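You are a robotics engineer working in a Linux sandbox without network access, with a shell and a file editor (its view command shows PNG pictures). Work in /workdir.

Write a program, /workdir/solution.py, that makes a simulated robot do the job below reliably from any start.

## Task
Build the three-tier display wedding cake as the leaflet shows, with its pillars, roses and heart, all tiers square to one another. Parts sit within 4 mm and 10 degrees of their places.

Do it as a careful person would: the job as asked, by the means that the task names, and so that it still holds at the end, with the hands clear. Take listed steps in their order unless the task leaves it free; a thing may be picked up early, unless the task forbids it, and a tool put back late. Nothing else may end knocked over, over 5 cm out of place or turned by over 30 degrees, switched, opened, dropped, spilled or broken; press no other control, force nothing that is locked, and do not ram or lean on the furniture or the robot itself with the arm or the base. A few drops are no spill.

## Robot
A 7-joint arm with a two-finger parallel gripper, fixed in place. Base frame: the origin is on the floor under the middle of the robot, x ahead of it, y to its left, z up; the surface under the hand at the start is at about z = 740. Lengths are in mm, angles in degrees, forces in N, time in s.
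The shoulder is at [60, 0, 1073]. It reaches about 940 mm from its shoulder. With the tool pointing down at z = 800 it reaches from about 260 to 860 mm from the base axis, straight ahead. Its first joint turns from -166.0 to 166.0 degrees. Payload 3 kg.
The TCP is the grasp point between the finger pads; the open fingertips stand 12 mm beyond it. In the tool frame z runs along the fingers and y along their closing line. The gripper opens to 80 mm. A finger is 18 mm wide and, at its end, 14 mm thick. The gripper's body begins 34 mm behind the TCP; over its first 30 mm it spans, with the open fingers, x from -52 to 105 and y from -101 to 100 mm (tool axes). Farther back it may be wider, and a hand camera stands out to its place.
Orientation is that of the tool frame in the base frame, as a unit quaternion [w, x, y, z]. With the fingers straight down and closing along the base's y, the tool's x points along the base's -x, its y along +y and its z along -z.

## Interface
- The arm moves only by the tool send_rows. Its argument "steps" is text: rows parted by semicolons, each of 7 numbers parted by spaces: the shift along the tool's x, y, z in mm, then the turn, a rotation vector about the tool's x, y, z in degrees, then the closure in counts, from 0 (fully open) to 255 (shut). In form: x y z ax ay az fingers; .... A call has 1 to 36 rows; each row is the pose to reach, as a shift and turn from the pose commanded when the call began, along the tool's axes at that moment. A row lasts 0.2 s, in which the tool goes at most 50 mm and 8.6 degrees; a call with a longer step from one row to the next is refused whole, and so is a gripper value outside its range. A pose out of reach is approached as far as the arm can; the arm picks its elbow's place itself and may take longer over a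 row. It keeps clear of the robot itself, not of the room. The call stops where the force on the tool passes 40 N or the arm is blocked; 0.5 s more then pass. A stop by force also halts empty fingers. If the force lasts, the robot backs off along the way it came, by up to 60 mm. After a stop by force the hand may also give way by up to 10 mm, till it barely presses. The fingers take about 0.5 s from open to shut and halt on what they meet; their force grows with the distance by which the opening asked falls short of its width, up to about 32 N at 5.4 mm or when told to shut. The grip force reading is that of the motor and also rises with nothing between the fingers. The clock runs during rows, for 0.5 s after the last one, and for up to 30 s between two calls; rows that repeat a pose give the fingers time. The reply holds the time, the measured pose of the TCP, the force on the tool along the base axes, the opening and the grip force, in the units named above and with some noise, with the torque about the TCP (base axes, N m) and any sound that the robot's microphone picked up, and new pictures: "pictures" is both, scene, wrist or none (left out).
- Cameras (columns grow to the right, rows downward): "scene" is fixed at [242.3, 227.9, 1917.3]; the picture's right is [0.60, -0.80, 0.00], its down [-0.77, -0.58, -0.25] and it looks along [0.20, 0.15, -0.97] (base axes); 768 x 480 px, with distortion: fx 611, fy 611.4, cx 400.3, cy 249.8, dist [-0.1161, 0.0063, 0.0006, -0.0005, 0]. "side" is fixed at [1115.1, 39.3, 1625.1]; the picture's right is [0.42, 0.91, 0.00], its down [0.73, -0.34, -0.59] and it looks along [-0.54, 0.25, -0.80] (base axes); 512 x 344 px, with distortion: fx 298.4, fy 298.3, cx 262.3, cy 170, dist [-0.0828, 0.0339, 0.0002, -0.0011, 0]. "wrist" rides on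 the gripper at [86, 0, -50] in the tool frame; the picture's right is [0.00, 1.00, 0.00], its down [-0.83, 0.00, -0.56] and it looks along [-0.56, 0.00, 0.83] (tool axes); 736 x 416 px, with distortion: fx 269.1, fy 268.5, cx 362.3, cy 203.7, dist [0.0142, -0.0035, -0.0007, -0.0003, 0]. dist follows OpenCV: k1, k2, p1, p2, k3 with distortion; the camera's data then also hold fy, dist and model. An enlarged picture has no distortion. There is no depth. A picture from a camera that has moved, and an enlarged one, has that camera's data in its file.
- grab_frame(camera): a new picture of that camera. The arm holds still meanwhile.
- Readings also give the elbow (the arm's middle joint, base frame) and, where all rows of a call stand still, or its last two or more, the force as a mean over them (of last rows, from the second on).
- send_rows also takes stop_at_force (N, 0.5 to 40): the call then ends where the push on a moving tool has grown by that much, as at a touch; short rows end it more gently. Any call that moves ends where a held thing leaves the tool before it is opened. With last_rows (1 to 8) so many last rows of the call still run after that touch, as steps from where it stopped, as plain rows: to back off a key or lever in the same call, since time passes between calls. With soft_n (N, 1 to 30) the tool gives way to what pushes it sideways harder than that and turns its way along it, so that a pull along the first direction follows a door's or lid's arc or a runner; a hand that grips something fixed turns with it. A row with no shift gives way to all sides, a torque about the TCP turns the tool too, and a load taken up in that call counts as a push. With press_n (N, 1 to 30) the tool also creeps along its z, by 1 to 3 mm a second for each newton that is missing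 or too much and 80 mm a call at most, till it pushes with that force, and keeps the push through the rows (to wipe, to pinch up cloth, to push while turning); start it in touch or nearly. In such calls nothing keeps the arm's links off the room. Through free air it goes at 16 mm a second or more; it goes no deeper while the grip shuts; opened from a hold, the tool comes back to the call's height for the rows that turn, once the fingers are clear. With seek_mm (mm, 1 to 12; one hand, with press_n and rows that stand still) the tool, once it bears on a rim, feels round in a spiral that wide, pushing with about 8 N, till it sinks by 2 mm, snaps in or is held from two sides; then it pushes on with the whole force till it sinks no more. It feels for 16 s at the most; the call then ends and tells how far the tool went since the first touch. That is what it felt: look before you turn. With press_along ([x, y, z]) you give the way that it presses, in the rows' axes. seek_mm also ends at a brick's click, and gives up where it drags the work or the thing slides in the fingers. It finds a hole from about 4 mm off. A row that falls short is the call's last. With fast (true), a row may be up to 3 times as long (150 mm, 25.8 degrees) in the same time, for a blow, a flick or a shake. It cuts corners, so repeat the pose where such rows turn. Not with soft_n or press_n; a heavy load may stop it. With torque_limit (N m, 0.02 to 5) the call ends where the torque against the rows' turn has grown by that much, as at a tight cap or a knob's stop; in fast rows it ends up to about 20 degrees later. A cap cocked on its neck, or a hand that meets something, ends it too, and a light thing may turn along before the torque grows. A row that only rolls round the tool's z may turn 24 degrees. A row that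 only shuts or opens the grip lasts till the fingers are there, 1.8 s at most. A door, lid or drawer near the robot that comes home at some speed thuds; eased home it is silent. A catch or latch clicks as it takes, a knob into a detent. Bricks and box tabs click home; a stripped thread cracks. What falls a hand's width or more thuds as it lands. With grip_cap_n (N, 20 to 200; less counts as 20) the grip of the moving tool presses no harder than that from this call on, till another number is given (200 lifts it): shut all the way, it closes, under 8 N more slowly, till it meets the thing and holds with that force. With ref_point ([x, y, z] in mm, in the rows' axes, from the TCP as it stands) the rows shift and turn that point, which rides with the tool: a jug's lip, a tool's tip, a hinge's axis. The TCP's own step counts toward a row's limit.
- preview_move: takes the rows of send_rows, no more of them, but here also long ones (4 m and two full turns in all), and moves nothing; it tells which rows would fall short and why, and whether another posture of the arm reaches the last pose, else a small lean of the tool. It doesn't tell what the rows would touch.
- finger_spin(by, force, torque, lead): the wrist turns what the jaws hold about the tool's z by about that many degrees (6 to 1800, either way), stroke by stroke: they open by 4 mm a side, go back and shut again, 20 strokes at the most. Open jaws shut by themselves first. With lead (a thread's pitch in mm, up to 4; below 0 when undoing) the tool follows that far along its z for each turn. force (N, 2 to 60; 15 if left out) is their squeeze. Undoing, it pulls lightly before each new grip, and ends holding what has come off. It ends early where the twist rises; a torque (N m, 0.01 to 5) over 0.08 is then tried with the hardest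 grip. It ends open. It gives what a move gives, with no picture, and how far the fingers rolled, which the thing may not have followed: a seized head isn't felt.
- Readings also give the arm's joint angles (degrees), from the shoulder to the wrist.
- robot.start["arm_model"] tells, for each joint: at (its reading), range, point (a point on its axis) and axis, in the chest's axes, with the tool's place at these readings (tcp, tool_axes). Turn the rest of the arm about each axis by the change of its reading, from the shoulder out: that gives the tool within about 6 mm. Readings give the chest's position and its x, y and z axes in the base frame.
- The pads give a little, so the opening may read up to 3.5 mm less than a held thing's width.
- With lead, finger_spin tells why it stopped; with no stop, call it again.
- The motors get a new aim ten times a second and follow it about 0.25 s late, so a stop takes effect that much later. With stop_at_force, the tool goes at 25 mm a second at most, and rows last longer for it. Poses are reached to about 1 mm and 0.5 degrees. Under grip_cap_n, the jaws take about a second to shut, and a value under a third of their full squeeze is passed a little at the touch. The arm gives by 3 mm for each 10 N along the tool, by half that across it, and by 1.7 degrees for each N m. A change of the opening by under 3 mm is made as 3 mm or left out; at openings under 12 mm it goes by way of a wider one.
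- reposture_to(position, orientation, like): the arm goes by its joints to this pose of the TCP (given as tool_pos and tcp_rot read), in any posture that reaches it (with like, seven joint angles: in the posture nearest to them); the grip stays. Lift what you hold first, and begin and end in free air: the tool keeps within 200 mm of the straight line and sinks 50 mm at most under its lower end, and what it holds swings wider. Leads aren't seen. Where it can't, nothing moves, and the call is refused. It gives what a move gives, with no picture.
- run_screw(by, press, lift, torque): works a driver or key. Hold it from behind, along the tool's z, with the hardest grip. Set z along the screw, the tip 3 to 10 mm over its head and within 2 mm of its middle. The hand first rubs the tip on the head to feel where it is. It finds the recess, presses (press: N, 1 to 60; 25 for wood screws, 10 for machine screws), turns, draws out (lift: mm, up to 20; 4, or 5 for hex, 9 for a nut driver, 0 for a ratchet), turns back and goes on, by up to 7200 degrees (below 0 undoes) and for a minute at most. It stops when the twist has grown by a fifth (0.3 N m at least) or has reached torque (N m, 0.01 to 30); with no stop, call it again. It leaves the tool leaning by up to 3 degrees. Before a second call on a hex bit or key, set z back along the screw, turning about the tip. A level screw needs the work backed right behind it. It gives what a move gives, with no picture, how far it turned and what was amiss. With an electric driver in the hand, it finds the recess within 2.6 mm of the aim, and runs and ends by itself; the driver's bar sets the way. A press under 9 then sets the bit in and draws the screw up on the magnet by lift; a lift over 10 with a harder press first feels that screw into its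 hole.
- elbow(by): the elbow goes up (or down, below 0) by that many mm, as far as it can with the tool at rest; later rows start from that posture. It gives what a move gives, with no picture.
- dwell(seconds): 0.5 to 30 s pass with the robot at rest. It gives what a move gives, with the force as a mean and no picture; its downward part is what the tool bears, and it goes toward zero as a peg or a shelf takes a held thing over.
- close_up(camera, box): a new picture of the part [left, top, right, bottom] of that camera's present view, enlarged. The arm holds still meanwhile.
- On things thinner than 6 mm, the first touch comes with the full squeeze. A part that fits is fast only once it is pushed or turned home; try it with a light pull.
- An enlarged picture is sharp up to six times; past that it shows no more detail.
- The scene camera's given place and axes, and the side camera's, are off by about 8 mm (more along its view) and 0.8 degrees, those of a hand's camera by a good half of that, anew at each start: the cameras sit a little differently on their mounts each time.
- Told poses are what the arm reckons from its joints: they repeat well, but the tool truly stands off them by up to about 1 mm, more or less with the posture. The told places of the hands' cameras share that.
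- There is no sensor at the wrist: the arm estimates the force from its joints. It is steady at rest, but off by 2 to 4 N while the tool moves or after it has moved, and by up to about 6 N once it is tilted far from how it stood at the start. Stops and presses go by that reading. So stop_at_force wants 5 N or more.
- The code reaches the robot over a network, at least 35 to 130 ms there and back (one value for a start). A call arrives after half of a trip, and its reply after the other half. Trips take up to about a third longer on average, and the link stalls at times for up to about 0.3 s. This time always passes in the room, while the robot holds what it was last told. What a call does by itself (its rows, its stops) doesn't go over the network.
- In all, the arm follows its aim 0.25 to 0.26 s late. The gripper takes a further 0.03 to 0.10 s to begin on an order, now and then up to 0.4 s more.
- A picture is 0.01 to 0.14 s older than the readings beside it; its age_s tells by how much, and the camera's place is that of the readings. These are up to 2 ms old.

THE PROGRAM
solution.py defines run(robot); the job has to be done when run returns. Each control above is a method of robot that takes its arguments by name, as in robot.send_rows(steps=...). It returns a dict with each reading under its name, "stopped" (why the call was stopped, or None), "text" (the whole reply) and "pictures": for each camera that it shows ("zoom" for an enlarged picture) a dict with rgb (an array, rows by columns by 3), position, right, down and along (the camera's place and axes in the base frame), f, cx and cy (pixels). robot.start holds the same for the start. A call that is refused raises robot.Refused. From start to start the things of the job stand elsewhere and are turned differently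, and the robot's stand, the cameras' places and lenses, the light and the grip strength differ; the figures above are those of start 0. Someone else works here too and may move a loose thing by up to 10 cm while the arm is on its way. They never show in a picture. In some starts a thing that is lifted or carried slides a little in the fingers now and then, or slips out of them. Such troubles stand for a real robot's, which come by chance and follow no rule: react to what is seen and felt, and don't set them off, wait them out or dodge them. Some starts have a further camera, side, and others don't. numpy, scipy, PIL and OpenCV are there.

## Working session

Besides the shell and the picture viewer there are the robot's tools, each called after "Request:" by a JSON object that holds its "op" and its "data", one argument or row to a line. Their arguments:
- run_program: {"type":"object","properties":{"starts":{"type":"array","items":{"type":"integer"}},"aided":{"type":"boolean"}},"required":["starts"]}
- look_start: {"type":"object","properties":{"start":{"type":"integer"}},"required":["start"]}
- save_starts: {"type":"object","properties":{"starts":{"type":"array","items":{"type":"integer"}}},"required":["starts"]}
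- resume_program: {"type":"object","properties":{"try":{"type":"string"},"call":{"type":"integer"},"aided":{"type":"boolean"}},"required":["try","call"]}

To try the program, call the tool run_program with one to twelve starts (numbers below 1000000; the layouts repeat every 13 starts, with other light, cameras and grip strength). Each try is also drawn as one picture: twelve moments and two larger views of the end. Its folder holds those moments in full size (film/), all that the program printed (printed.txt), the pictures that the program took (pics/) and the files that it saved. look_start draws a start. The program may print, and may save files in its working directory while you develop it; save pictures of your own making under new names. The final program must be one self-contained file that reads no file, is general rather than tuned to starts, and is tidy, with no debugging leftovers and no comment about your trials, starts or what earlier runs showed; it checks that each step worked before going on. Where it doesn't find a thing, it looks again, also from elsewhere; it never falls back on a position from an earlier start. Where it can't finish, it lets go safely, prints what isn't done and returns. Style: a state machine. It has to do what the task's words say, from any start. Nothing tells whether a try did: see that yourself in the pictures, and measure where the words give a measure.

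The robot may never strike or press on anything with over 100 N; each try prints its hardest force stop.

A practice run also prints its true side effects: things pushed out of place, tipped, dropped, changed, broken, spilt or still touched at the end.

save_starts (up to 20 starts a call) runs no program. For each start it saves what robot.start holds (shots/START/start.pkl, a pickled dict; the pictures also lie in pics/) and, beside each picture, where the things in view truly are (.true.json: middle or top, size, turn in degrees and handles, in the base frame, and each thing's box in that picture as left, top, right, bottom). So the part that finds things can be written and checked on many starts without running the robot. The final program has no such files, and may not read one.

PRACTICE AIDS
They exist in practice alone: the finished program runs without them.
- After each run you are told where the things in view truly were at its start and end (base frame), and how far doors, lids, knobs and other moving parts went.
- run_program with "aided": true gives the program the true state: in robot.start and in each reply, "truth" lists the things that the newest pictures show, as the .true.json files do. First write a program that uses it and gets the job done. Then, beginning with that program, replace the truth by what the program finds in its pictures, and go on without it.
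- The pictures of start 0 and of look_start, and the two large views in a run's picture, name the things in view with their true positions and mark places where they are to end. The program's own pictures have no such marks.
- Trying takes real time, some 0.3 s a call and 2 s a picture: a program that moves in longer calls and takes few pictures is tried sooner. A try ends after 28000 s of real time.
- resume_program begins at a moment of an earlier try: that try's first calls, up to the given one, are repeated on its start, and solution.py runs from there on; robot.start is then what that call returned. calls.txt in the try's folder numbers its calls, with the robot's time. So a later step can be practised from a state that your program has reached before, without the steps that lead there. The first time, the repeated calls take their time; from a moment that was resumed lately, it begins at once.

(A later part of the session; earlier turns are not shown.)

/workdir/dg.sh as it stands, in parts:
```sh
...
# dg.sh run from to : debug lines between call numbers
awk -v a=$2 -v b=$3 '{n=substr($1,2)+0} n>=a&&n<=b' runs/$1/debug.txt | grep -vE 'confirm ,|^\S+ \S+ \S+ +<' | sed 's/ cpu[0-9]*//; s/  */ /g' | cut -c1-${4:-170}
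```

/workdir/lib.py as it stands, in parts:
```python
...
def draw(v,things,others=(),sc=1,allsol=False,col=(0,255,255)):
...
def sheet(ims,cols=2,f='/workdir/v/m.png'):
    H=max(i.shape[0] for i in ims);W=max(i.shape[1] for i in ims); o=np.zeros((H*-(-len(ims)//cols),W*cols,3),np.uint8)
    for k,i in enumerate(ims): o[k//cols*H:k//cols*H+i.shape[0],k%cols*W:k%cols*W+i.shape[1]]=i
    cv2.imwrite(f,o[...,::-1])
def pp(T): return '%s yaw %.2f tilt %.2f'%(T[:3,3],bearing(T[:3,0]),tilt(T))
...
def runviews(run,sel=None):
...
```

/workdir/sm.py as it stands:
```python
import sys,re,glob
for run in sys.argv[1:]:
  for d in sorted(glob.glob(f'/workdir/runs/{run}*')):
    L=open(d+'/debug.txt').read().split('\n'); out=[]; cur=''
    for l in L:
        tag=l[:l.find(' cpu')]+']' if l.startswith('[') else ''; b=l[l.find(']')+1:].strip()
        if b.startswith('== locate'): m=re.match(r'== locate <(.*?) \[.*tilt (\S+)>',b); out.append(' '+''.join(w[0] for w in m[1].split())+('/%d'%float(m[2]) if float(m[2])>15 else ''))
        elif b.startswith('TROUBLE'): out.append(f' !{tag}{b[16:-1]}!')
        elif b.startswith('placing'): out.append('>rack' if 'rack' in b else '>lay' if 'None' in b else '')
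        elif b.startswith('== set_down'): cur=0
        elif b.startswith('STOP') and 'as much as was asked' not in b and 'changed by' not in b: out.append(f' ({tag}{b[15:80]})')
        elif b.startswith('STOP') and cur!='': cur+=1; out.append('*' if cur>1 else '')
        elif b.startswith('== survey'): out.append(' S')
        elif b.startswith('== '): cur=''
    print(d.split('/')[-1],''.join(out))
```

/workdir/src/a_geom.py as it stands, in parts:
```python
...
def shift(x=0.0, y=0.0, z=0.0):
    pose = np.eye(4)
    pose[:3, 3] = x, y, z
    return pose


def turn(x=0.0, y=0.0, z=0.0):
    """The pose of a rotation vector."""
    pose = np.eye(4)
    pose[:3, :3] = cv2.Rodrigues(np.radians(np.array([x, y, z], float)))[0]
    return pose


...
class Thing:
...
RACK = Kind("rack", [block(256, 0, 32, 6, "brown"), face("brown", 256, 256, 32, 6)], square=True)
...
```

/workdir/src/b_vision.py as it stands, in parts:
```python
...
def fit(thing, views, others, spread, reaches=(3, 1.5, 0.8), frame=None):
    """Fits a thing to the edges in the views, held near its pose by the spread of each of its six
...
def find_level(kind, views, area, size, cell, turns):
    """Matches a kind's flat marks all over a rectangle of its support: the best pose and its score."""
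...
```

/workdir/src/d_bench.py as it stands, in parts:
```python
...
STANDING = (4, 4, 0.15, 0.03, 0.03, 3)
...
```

Request:
{"op": "run_program", "data": {
  "starts": [27,28,30,32,26,38]
}}

```text
start 27: the program ran to its end; ended at 1196 s after 704 calls; force stops 0; side effects: none; picture: runs/014_start27/film.png
truly, at the start (base frame, mm): bottom tier middle [491.0, 314.0, 777.0], turned -46.0 degrees; small sugar rose middle [100.0, 498.0, 773.0], turned 69.0 degrees; long pillar middle [269.0, 652.0, 795.0], turned -45.0 degrees; short pillar middle [223.0, 607.0, 790.0], turned -45.0 degrees; small sugar rose middle [73.0, 636.0, 757.0], turned 66.0 degrees; long pillar middle [314.0, 607.0, 795.0], turned -45.0 degrees; short pillar middle [269.0, 561.0, 790.0], turned -45.0 degrees; small sugar rose middle [123.0, 396.0, 761.0], turned -42.0 degrees; long pillar middle [359.0, 561.0, 795.0], turned -45.0 degrees; short pillar middle [314.0, 516.0, 790.0], turned -45.0 degrees; small sugar rose middle [272.0, 333.0, 773.0], turned -100.0 degrees; long pillar middle [404.0, 516.0, 795.0], turned -45.0 degrees; short pillar middle [359.0, 471.0, 790.0], turned -45.0 degrees; large separator plate middle [804.0, 83.0, 763.0], turned -42.0 degrees; middle tier middle [590.0, 97.0, 773.0], turned -36.0 degrees; large sugar rose middle [214.0, 525.0, 779.0], turned -45.0 degrees
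truly, at the end (base frame, mm): bottom tier middle [491.0, 314.0, 777.0], turned -46.0 degrees; small sugar rose middle [442.0, 366.0, 815.0], turned 101.0 degrees; long pillar middle [588.0, 312.0, 837.0], turned -80.0 degrees; short pillar middle [546.0, 312.0, 950.0], turned -79.0 degrees; small sugar rose middle [439.0, 264.0, 815.0], turned -164.0 degrees; long pillar middle [493.0, 411.0, 837.0], turned -59.0 degrees; short pillar middle [489.0, 256.0, 950.0], turned -93.0 degrees; small sugar rose middle [543.0, 364.0, 815.0], turned -123.0 degrees; long pillar middle [489.0, 216.0, 837.0], turned -69.0 degrees; short pillar middle [433.0, 313.0, 950.0], turned -70.0 degrees; small sugar rose middle [542.0, 262.0, 815.0], turned 157.0 degrees; long pillar middle [393.0, 316.0, 837.0], turned -56.0 degrees; short pillar middle [491.0, 369.0, 950.0], turned -58.0 degrees; large separator plate middle [491.0, 313.0, 891.0], turned -46.0 degrees; middle tier middle [490.0, 312.0, 907.0], turned -46.0 degrees; large sugar rose middle [490.0, 313.0, 939.0], turned -31.0 degrees
approach: the middle tier has moved
The cake is built.

start 28: the program ran to its end; ended at 1052 s after 624 calls; force stops 0; side effects: none; picture: runs/014_start28/film.png
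truly, at the start (base frame, mm): bottom tier middle [559.0, 413.0, 777.0], turned -36.0 degrees; small sugar rose middle [101.0, 662.0, 757.0], turned 47.0 degrees; long pillar middle [339.0, 723.0, 795.0], turned -45.0 degrees; short pillar middle [294.0, 677.0, 790.0], turned -45.0 degrees; small sugar rose middle [249.0, 542.0, 773.0], turned -45.0 degrees; long pillar middle [385.0, 677.0, 795.0], turned -45.0 degrees; short pillar middle [339.0, 632.0, 790.0], turned -45.0 degrees; small sugar rose middle [294.0, 496.0, 773.0], turned -45.0 degrees; long pillar middle [430.0, 632.0, 795.0], turned -45.0 degrees; short pillar middle [385.0, 587.0, 790.0], turned -45.0 degrees; small sugar rose middle [339.0, 451.0, 773.0], turned -45.0 degrees; long pillar middle [475.0, 587.0, 795.0], turned -45.0 degrees; short pillar middle [430.0, 542.0, 790.0], turned -45.0 degrees; large separator plate middle [868.0, 180.0, 763.0], turned -109.0 degrees; middle tier middle [624.0, 150.0, 773.0], turned -42.0 degrees; large sugar rose middle [285.0, 596.0, 779.0], turned -45.0 degrees
truly, at the end (base frame, mm): bottom tier middle [559.0, 413.0, 777.0], turned -36.0 degrees; small sugar rose middle [617.0, 370.0, 815.0], turned 159.0 degrees; long pillar middle [462.0, 398.0, 837.0], turned -66.0 degrees; short pillar middle [501.0, 403.0, 950.0], turned -75.0 degrees; small sugar rose middle [601.0, 471.0, 815.0], turned -67.0 degrees; long pillar middle [544.0, 509.0, 837.0], turned -63.0 degrees; short pillar middle [548.0, 468.0, 950.0], turned -69.0 degrees; small sugar rose middle [500.0, 455.0, 815.0], turned -66.0 degrees; long pillar middle [573.0, 316.0, 837.0], turned -82.0 degrees; short pillar middle [613.0, 420.0, 950.0], turned -65.0 degrees; small sugar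 rose middle [515.0, 355.0, 815.0], turned -54.0 degrees; long pillar middle [655.0, 427.0, 837.0], turned -88.0 degrees; short pillar middle [566.0, 356.0, 950.0], turned -22.0 degrees; large separator plate middle [558.0, 412.0, 891.0], turned -126.0 degrees; middle tier middle [557.0, 412.0, 907.0], turned -36.0 degrees; large sugar rose middle [557.0, 412.0, 939.0], turned -26.0 degrees
The cake is built.

start 30: the program ran to its end; ended at 1301 s after 710 calls; force stops 0; side effects: none; picture: runs/014_start30/film.png
truly, at the start (base frame, mm): bottom tier middle [563.0, 482.0, 777.0], turned -45.0 degrees; small sugar rose middle [143.0, 589.0, 761.0], turned -89.0 degrees; long pillar middle [339.0, 793.0, 795.0], turned -45.0 degrees; short pillar middle [294.0, 748.0, 790.0], turned -45.0 degrees; small sugar rose middle [249.0, 612.0, 773.0], turned -45.0 degrees; long pillar middle [385.0, 748.0, 795.0], turned -45.0 degrees; short pillar middle [339.0, 703.0, 790.0], turned -45.0 degrees; small sugar rose middle [294.0, 567.0, 773.0], turned -45.0 degrees; long pillar middle [430.0, 703.0, 795.0], turned -45.0 degrees; short pillar middle [385.0, 658.0, 790.0], turned -45.0 degrees; small sugar rose middle [382.0, 435.0, 761.0], turned 150.0 degrees; long pillar middle [475.0, 658.0, 795.0], turned -45.0 degrees; short pillar middle [430.0, 612.0, 790.0], turned -45.0 degrees; large separator plate middle [896.0, 197.0, 763.0], turned -60.0 degrees; middle tier middle [631.0, 215.0, 773.0], turned -2.0 degrees; large sugar rose middle [285.0, 667.0, 779.0], turned -45.0 degrees
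truly, at the end (base frame, mm): bottom tier middle [563.0, 482.0, 777.0], turned -45.0 degrees; small sugar rose middle [614.0, 431.0, 815.0], turned -163.0 degrees; long pillar middle [563.0, 579.0, 837.0], turned -71.0 degrees; short pillar middle [562.0, 538.0, 950.0], turned -58.0 degrees; small sugar rose middle [512.0, 534.0, 815.0], turned -61.0 degrees; long pillar middle [465.0, 482.0, 837.0], turned -63.0 degrees; short pillar middle [506.0, 481.0, 950.0], turned -60.0 degrees; small sugar rose middle [613.0, 533.0, 815.0], turned -59.0 degrees; long pillar middle [563.0, 384.0, 837.0], turned -69.0 degrees; short pillar middle [562.0, 425.0, 950.0], turned -71.0 degrees; small sugar rose middle [512.0, 431.0, 815.0], turned -35.0 degrees; long pillar middle [661.0, 482.0, 837.0], turned -99.0 degrees; short pillar middle [619.0, 481.0, 950.0], turned -96.0 degrees; large separator plate middle [564.0, 482.0, 891.0], turned -45.0 degrees; middle tier middle [563.0, 481.0, 907.0], turned 45.0 degrees; large sugar rose middle [562.0, 481.0, 939.0], turned -59.0 degrees
The cake is built.

start 32: the program ran to its end; ended at 1446 s after 705 calls; force stops 5, the hardest at 48 N; side effects: none; picture: runs/014_start32/film.png
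truly, at the start (base frame, mm): bottom tier middle [359.0, 471.0, 777.0], turned -48.0 degrees; small sugar rose middle [-8.0, 658.0, 773.0], turned -45.0 degrees; long pillar middle [127.0, 793.0, 795.0], turned -45.0 degrees; short pillar middle [82.0, 748.0, 790.0], turned -45.0 degrees; small sugar rose middle [37.0, 612.0, 773.0], turned -45.0 degrees; long pillar middle [173.0, 748.0, 795.0], turned -45.0 degrees; short pillar middle [127.0, 703.0, 790.0], turned -45.0 degrees; small sugar rose middle [204.0, 522.0, 756.0], turned -137.0 degrees; long pillar middle [218.0, 703.0, 795.0], turned -45.0 degrees; short pillar middle [173.0, 658.0, 790.0], turned -45.0 degrees; small sugar rose middle [270.0, 592.0, 753.0], turned -151.0 degrees; long pillar middle [263.0, 658.0, 795.0], turned -45.0 degrees; short pillar middle [218.0, 612.0, 790.0], turned -45.0 degrees; large separator plate middle [673.0, 221.0, 763.0], turned -150.0 degrees; middle tier middle [431.0, 210.0, 773.0], turned -51.0 degrees; large sugar rose middle [73.0, 667.0, 779.0], turned -45.0 degrees
truly, at the end (base frame, mm): bottom tier middle [359.0, 471.0, 777.0], turned -48.0 degrees; small sugar rose middle [311.0, 524.0, 815.0], turned -124.0 degrees; long pillar middle [116.0, 807.0, 795.0], turned -55.0 degrees; short pillar middle [76.0, 758.0, 790.0], turned -41.0 degrees; small sugar rose middle [240.0, 662.0, 785.0], turned -163.0 degrees; long pillar middle [165.0, 765.0, 795.0], turned -40.0 degrees; short pillar middle [124.0, 716.0, 790.0], turned -41.0 degrees; small sugar rose middle [204.0, 522.0, 756.0], turned -137.0 degrees; long pillar middle [214.0, 724.0, 795.0], turned -39.0 degrees; short pillar middle [173.0, 675.0, 790.0], turned -42.0 degrees; small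 sugar rose middle [270.0, 592.0, 753.0], turned -151.0 degrees; long pillar middle [262.0, 682.0, 795.0], turned -64.0 degrees; short pillar middle [221.0, 633.0, 790.0], turned -43.0 degrees; large separator plate middle [673.0, 221.0, 763.0], turned -150.0 degrees; middle tier middle [431.0, 210.0, 773.0], turned -51.0 degrees; large sugar rose middle [72.0, 676.0, 779.0], turned -41.0 degrees
set_down: nothing bore the small rose
grasp: the fingers met something
locate: the small rose is no longer where it was
locate: the small rose is no longer where it was
grasp: the fingers met something
grasp: the fingers met something
grasp: the fingers met something
grasp: the fingers met something
Not done: small rose, long pillar, large plate, middle tier, large rose, short pillar, small plate, top tier, heart

start 26: the program ran to its end; ended at 1349 s after 787 calls; force stops 0; side effects: none; picture: runs/014_start26/film.png
truly, at the start (base frame, mm): bottom tier middle [491.0, 400.0, 777.0], turned -45.0 degrees; small sugar rose middle [51.0, 635.0, 761.0], turned 63.0 degrees; long pillar middle [251.0, 714.0, 795.0], turned -43.0 degrees; short pillar middle [207.0, 668.0, 790.0], turned -43.0 degrees; small sugar rose middle [345.0, 456.0, 756.0], turned -134.0 degrees; long pillar middle [297.0, 670.0, 795.0], turned -43.0 degrees; short pillar middle [253.0, 624.0, 790.0], turned -43.0 degrees; small sugar rose middle [212.0, 487.0, 773.0], turned -43.0 degrees; long pillar middle [344.0, 626.0, 795.0], turned -43.0 degrees; short pillar middle [300.0, 580.0, 790.0], turned -43.0 degrees; small sugar rose middle [348.0, 347.0, 754.0], turned 46.0 degrees; long pillar middle [390.0, 582.0, 795.0], turned -43.0 degrees; short pillar middle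 [346.0, 536.0, 790.0], turned -43.0 degrees; large separator plate middle [829.0, 172.0, 763.0], turned -35.0 degrees; middle tier middle [595.0, 135.0, 773.0], turned -35.0 degrees; large sugar rose middle [200.0, 586.0, 779.0], turned -43.0 degrees
truly, at the end (base frame, mm): bottom tier middle [491.0, 400.0, 777.0], turned -45.0 degrees; small sugar rose middle [542.0, 349.0, 815.0], turned 79.0 degrees; long pillar middle [491.0, 497.0, 837.0], turned -67.0 degrees; short pillar middle [490.0, 455.0, 950.0], turned -77.0 degrees; long pillar middle [394.0, 399.0, 837.0], turned -71.0 degrees; short pillar middle [433.0, 399.0, 950.0], turned -58.0 degrees; small sugar rose middle [440.0, 450.0, 815.0], turned -59.0 degrees; long pillar middle [491.0, 302.0, 837.0], turned -69.0 degrees; short pillar middle [489.0, 342.0, 950.0], turned -73.0 degrees; small sugar rose middle [441.0, 348.0, 815.0], turned 20.0 degrees; long pillar middle [589.0, 400.0, 837.0], turned -67.0 degrees; short pillar middle [546.0, 398.0, 950.0], turned -74.0 degrees; large separator plate middle [491.0, 399.0, 891.0], turned -45.0 degrees; middle tier middle [490.0, 398.0, 907.0], turned -45.0 degrees; large sugar rose middle [491.0, 399.0, 939.0], turned -18.0 degrees; small separator plate middle [489.0, 398.0, 994.0], turned 134.0 degrees
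carry: the arm was stopped on its way
The cake is built.

start 38: the program ran to its end; ended at 1621 s after 961 calls; force stops 0; side effects: none; picture: runs/014_start38/film.png
truly, at the start (base frame, mm): bottom tier middle [519.0, 408.0, 777.0], turned 45.0 degrees; small sugar rose middle [262.0, 410.0, 773.0], turned 54.0 degrees; long pillar middle [281.0, 726.0, 795.0], turned -47.0 degrees; short pillar middle [234.0, 683.0, 790.0], turned -47.0 degrees; small sugar rose middle [183.0, 549.0, 773.0], turned -47.0 degrees; long pillar middle [324.0, 679.0, 795.0], turned -47.0 degrees; short pillar middle [277.0, 636.0, 790.0], turned -47.0 degrees; small sugar rose middle [52.0, 689.0, 757.0], turned 43.0 degrees; long pillar middle [367.0, 632.0, 795.0], turned -47.0 degrees; short pillar middle [320.0, 589.0, 790.0], turned -47.0 degrees; small sugar rose middle [359.0, 448.0, 761.0], turned 48.0 degrees; long pillar middle [411.0, 585.0, 795.0], turned -47.0 degrees; short pillar middle [364.0, 542.0, 790.0], turned -47.0 degrees; large separator plate middle [805.0, 151.0, 763.0], turned -45.0 degrees; middle tier middle [568.0, 154.0, 773.0], turned -45.0 degrees; large sugar rose middle [221.0, 602.0, 779.0], turned -47.0 degrees
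truly, at the end (base frame, mm): bottom tier middle [519.0, 408.0, 777.0], turned 45.0 degrees; small sugar rose middle [468.0, 459.0, 815.0], turned 35.0 degrees; long pillar middle [519.0, 506.0, 837.0], turned -74.0 degrees; short pillar middle [517.0, 465.0, 950.0], turned -70.0 degrees; small sugar rose middle [570.0, 460.0, 815.0], turned 79.0 degrees; long pillar middle [518.0, 311.0, 837.0], turned -83.0 degrees; short pillar middle [461.0, 408.0, 950.0], turned -64.0 degrees; small sugar rose middle [468.0, 358.0, 815.0], turned 119.0 degrees; long pillar middle [421.0, 409.0, 837.0], turned -63.0 degrees; short pillar middle [517.0, 352.0, 950.0], turned -85.0 degrees; small sugar rose middle [570.0, 357.0, 815.0], turned -145.0 degrees; long pillar middle [616.0, 408.0, 837.0], turned -75.0 degrees; short pillar middle [573.0, 408.0, 950.0], turned -72.0 degrees; large separator plate middle [518.0, 409.0, 891.0], turned -45.0 degrees; middle tier middle [517.0, 409.0, 907.0], turned -45.0 degrees; large sugar rose middle [518.0, 408.0, 939.0], turned -15.0 degrees
set_down: the small rose did not go in
set_down: the bottom tier has moved
set_down: the bottom tier has moved
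lift: the small rose did not come up
The cake is built.
```

```bash
cd /workdir; python3 sm.py 014; cat > ends.py <<'E'
import sys,glob,cv2,numpy as np
ims=[]
for d in [d for r in sys.argv[1:] for d in sorted(glob.glob(f'/workdir/runs/{r}*'))]:
    im=cv2.imread(d+'/film.png')[600:,:640]; im=cv2.resize(im,(480,300),interpolation=cv2.INTER_AREA); cv2.putText(im,d.split('/')[-1],(5,20),0,.6,(0,0,255),2); ims.append(im)
while len(ims)%3: ims.append(ims[0]*0)
cv2.imwrite('/workdir/v/m.png',np.vstack([np.hstack(ims[i:i+3]) for i in range(0,len(ims),3)]))
E
ls runs/014_start27/film | head -20; ls runs/014_start27/pics | tail -4
```

```text
014_start26  S sr/75>lay sr/179>lay sr/88>lay sr sr/89 sr/80 sr/88**** lp lp lp lp lp mt lr sp sp sp sp sp tt ([694 v187]stopped in row 3: the held thing left the tool; the commanded pos) ![694 v187]'the arm was stopped on its way'! S tt h
014_start27  S sr/88* sr/178>lay sr sr sr/79** lp lp lp lp lp mt ![413 v115]'the middle tier has moved'! S mt lr sp sp sp sp sp tt h
014_start28  S tt>lay sr/88* sr sr sr lp lp lp lp lp mt lr sp sp sp sp sp tt h
014_start30  S sr/177>lay sr/178>lay sr sr* sr/89 sr/88 lp lp lp lp lp mt lr sp sp sp sp sp tt h/101>lay h/101
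014_start32  S sr ![235 v103]'nothing bore the small rose'!>rack* sr sr/68 ([302 v123]stopped in row 3: the force on the tool passed its limit at 43 N ) ![302 v123]'the fingers met something'! S sr/96 ![359 v147]'the small rose is no longer where it was'! S sr/97 ![436 v180]'the small rose is no longer where it was'! S sr/68 ([518 v214]stopped in row 3: the force on the tool passed its limit at 48 N ) ![518 v214]'the fingers met something'! S sr/68 ([572 v236]stopped in row 3: the force on the tool passed its limit at 47 N ) ![572 v236]'the fingers met something'! S sr/67 ([624 v258]stopped in row 2: the force on the tool passed its limit at 46 N ) ![624 v258]'the fingers met something'! S sr/68 ([704 v292]stopped in row 3: the force on the tool passed its limit at 44 N ) ![704 v292]'the fingers met something'!
014_start38  S tt>lay sr/88***** ![165 v50]'the small rose did not go in'!>lay sr/117>lay sr ![246 v72]'the bottom tier has moved'!>rack sr ![270 v79]'the bottom tier has moved'!>rack sr/87* sr/88 sr sr ([397 v112]stopped in row 5: the held thing left the tool; the commanded pos) ![397 v112]'the small rose did not come up'! S sr** sr/90>lay sr/89* lp lp lp lp lp mt lr sp sp sp sp sp tt h
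00_0s.png
01_32s.png
02_89s.png
03_136s.png
04_200s.png
05_290s.png
06_407s.png
07_559s.png
08_773s.png
09_906s.png
10_1057s.png
11_1196s.png
756_zoom.json
756_zoom.png
758_zoom.json
758_zoom.png
```

```bash
cd /workdir; cat > ends.py <<'E'
import sys,glob,cv2,os,numpy as np
ims=[]
for d in [d for r in sys.argv[1:] for d in sorted(glob.glob(f'/workdir/runs/{r}*'))]:
    f=sorted((f for f in glob.glob(d+'/pics/*.png') if 'zoom' in f or 'wrist' in f),key=lambda f:int(os.path.basename(f).split('_')[0]))[-3]
    a=cv2.resize(cv2.imread(f),(368,208),interpolation=cv2.INTER_AREA)[:,80:288]
    b=cv2.resize(cv2.imread(d+'/film.png')[600:,:640],(333,208),interpolation=cv2.INTER_AREA)
    im=np.hstack([b,a]); cv2.putText(im,d.split('/')[-1],(5,20),0,.6,(0,0,255),2); ims.append(im)
while len(ims)%3: ims.append(ims[0]*0)
cv2.imwrite('/workdir/v/m.png',np.vstack([np.hstack(ims[i:i+3]) for i in range(0,len(ims),3)]))
E
python3 ends.py 014; grep -E '== survey|inspect|spots|^\S+ \S+ \S+ +<' runs/014_start32/debug.txt | head -60 | sed 's/ cpu[0-9]*//; s/  */ /g' | cut -c1-210
```

```text
[0 v0] == survey 
[35 v14] spots , small rose, [v0, v1, v2, v8, v9, v10, v11] -> [[ 35.33 617.37 781.89], [ -9.81 662.74 782.31], [ 12.78 645.71 813.89], [-38.07 668.48 750.31], [272.83 582.8 781.89], [210.42 515.08 781.89], [ 5
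[41 v17] inspect , small rose, [ 35.33 617.37 781.89] -> <small rose [ 35.52 613. 772.7 ] yaw 68.4 tilt 9.6>
[47 v20] inspect , small rose, [ -9.81 662.74 782.31] -> <small rose [ -8.29 658.16 773.7 ] yaw 67.4 tilt 2.9>
[53 v23] inspect , small rose, [ 12.78 645.71 813.89] -> None
[62 v26] inspect , small rose, [-38.07 668.48 750.31] -> None
[71 v29] inspect , small rose, [272.83 582.8 781.89] -> None
[77 v32] inspect , small rose, [210.42 515.08 781.89] -> None
[83 v35] inspect , small rose, [ 57.91 600.34 813.89] -> None
[83 v35] spots , long pillar, [v0, v1, v2, v8, v9, v10, v11] -> [[686. 666.55 750.33], [174.27 749.94 813.89], [126.08 707.64 813.89], [219.41 704.56 813.89], [219.17 614.05 813.89], [174.03 659.43 813.89], [12
[92 v38] inspect , long pillar, [686. 666.55 750.33] -> None
[98 v41] inspect , long pillar, [174.27 749.94 813.89] -> None
[104 v44] inspect , long pillar, [126.08 707.64 813.89] -> None
[111 v47] inspect , long pillar, [219.41 704.56 813.89] -> None
[117 v50] inspect , long pillar, [219.17 614.05 813.89] -> None
[123 v53] inspect , long pillar, [174.03 659.43 813.89] -> None
[129 v56] inspect , long pillar, [129.16 800.97 782.35] -> None
[129 v56] spots , large rose, [v0, v1, v2, v8, v9, v10, v11] -> [[ 77.88 665.34 781.89], [ 72.3 693.64 781.89], [ 94.79 642.67 813.89], [ 49.61 671.07 781.89], [386.01 599.47 760.35], [117.38 625.64 813.89]]
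[135 v59] inspect , large rose, [ 77.88 665.34 781.89] -> None
[141 v62] inspect , large rose, [ 72.3 693.64 781.89] -> None
[147 v65] inspect , large rose, [ 94.79 642.67 813.89] -> None
[153 v68] inspect , large rose, [ 49.61 671.07 781.89] -> None
[153 v68] spots , short pillar, [v0, v1, v2, v8, v9, v10, v11] -> [[686. 666.55 750.33], [174.27 749.94 813.89], [126.08 707.64 813.89], [219.41 704.56 813.89], [219.17 614.05 813.89], [174.03 659.43 813.89], [
[160 v71] inspect , short pillar, [686. 666.55 750.33] -> None
[166 v74] inspect , short pillar, [174.27 749.94 813.89] -> None
[172 v77] inspect , short pillar, [126.08 707.64 813.89] -> None
[178 v80] inspect , short pillar, [219.41 704.56 813.89] -> None
[184 v83] inspect , short pillar, [219.17 614.05 813.89] -> None
[190 v86] inspect , short pillar, [174.03 659.43 813.89] -> None
[196 v89] inspect , short pillar, [129.16 800.97 782.35] -> None
[196 v89] spots , heart, [v0, v1, v2, v8, v9, v10, v11] -> [[ 43.41 467.44 750.25], [ 60.45 490.02 750.26], [ 43.34 439.16 750.24], [ 15.12 461.86 750.25], [ 68.83 453.23 765.25], [379.58 310.98 782.22], [441.9
[202 v92] inspect , heart, [ 43.41 467.44 750.25] -> <heart [ 58.82 489.49 753.78] yaw -34.2 tilt 101.4>
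[202 v92] <bottom tier [359.18 470.94 740.3 ] yaw -47.7 tilt 0.0> None
[202 v92] <leaflet [720.71 406. 740.53] yaw -42.5 tilt 0.0> None
[202 v92] <rack [157.37 628.77 739.81] yaw 134.4 tilt 0.0> None
[202 v92] <large plate [673.34 220.58 748.34] yaw -60.6 tilt 0.2> None
[202 v92] <middle tier [431.56 209.47 747.76] yaw -51.3 tilt 0.2> None
[202 v92] <small plate [527.21 54.27 747.89] yaw -48.2 tilt 0.2> None
[202 v92] <top tier [571.76 340.37 747.89] yaw -86.9 tilt 0.7> None
[202 v92] <mat [558.77 192.42 740.44] yaw -51.9 tilt 0.0> None
[202 v92] <long pillar [ 21.16 629.12 771.71] yaw 134.5 tilt 1.1> seat(rack,(96, 96, 32))
[202 v92] <short pillar [202.85 537.41 771.16] yaw 138.5 tilt 0.8> seat(rack,(-96, 32, 32))
[202 v92] <short pillar [ 67.06 674.69 771.34] yaw 133.9 tilt 0.7> seat(rack,(96, 32, 32))
[202 v92] <small rose [ 35.52 613. 772.7 ] yaw 68.4 tilt 9.6> None
[202 v92] <small rose [ -8.29 658.16 773.7 ] yaw 67.4 tilt 2.9> None
[202 v92] <heart [ 58.82 489.49 753.78] yaw -34.2 tilt 101.4> None
[303 v123] == survey 
[324 v132] spots , small rose, [v123, v124, v125, v126, v127, v128, v129] -> [[272.83 582.8 781.61], [204.76 515.09 781.61], [ 92.02 662.47 781.61], [383.19 602.3 760.65]]
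[331 v135] inspect , small rose, [272.83 582.8 781.61] -> None
[338 v138] inspect , small rose, [204.76 515.09 781.61] -> <small rose [202.3 524.52 756.06] yaw 129.6 tilt 96.6>
[345 v141] inspect , small rose, [ 92.02 662.47 781.61] -> None
[353 v144] inspect , small rose, [383.19 602.3 760.65] -> None
[353 v144] <bottom tier [358.93 470.6 740.36] yaw -47.7 tilt 0.1> None
[353 v144] <leaflet [720.71 406. 740.53] yaw -42.5 tilt 0.0> None
[353 v144] <rack [159.31 631.58 739.49] yaw 132.5 tilt 0.0> None
[353 v144] <large plate [673.34 220.58 748.34] yaw -60.6 tilt 0.2> None
[353 v144] <middle tier [431.56 209.47 747.76] yaw -51.3 tilt 0.2> None
[353 v144] <small plate [527.21 54.27 747.89] yaw -48.2 tilt 0.2> None
[353 v144] <top tier [571.76 340.37 747.89] yaw -86.9 tilt 0.7> None
[353 v144] <mat [558.77 192.42 740.44] yaw -51.9 tilt 0.0> None
```

View /workdir/v/m.png

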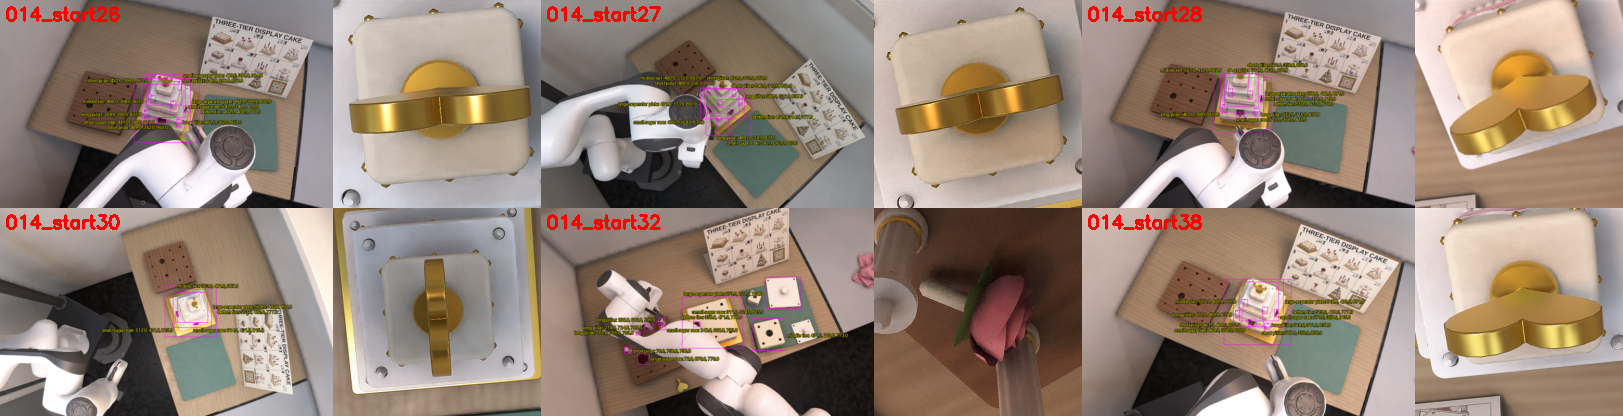

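```bash
cd /workdir; grep -E 'rack' runs/014_start32/debug.txt | head -5 | cut -c1-200; cat > t.py <<'E'
from lib import *
V,LOG=runviews('014_start32',[0,1,2,8,9,10,11,12,13,14])
r0=[t for t in V[6].things if t.kind is RACK][0]; r1=[t for t in V[-1].things if t.kind is RACK][0]
print(pp(r0.pose),pp(r1.pose))
table=V[6].things[0].pose
pose,score=find_level(RACK,V[:6],table,(1200,720),2.5,np.arange(-45,45,3)); print(pp(pose),score)
true=Thing(RACK,shift(127,658,740)@turn(z=-45)); oth=V[6].things[:3]
for t in (r0,true): print([fit(t,vs,oth,STANDING,(6,3,1.5))[1] for vs in (V[:6],V[6:9])])
sheet([cv2.resize(draw(v,[r1],oth),None,fx=.75,fy=.75,interpolation=cv2.INTER_AREA) for v in [V[i] for i in (0,2,5,6,7,8)]],2)
E
python3 t.py
```

```text
[29 v11 cpu8] find_large , rack, [v0, v1, v2, v8, v9, v10] -> True
[35 v14 cpu14] confirm , <rack [159.65 626.72 740.1 ] yaw -45.2 tilt 0.0>, [v11, v12, v13], [4, 4, 0.15, 0.03, 0.03, 3], [12, 6, 3, 1.50] -> True
[202 v92 cpu105]       <rack [157.37 628.77 739.81] yaw 134.4 tilt 0.0> None
[202 v92 cpu105]       <long pillar [ 21.16 629.12 771.71] yaw 134.5 tilt 1.1> seat(rack,(96, 96, 32))
[202 v92 cpu105]       <short pillar [202.85 537.41 771.16] yaw 138.5 tilt 0.8> seat(rack,(-96, 32, 32))
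[159.65 626.72 740.1 ] yaw -45.19 tilt 0.03 [157.37 628.77 739.81] yaw 134.42 tilt 0.03
[160.15 624.45 740.3 ] yaw -45.15 tilt 0.02 0.41781312227249146
[0.5594622543950362, 0.4123422159887798]
[0.8642220019821606, 0.6346153846153846]
```

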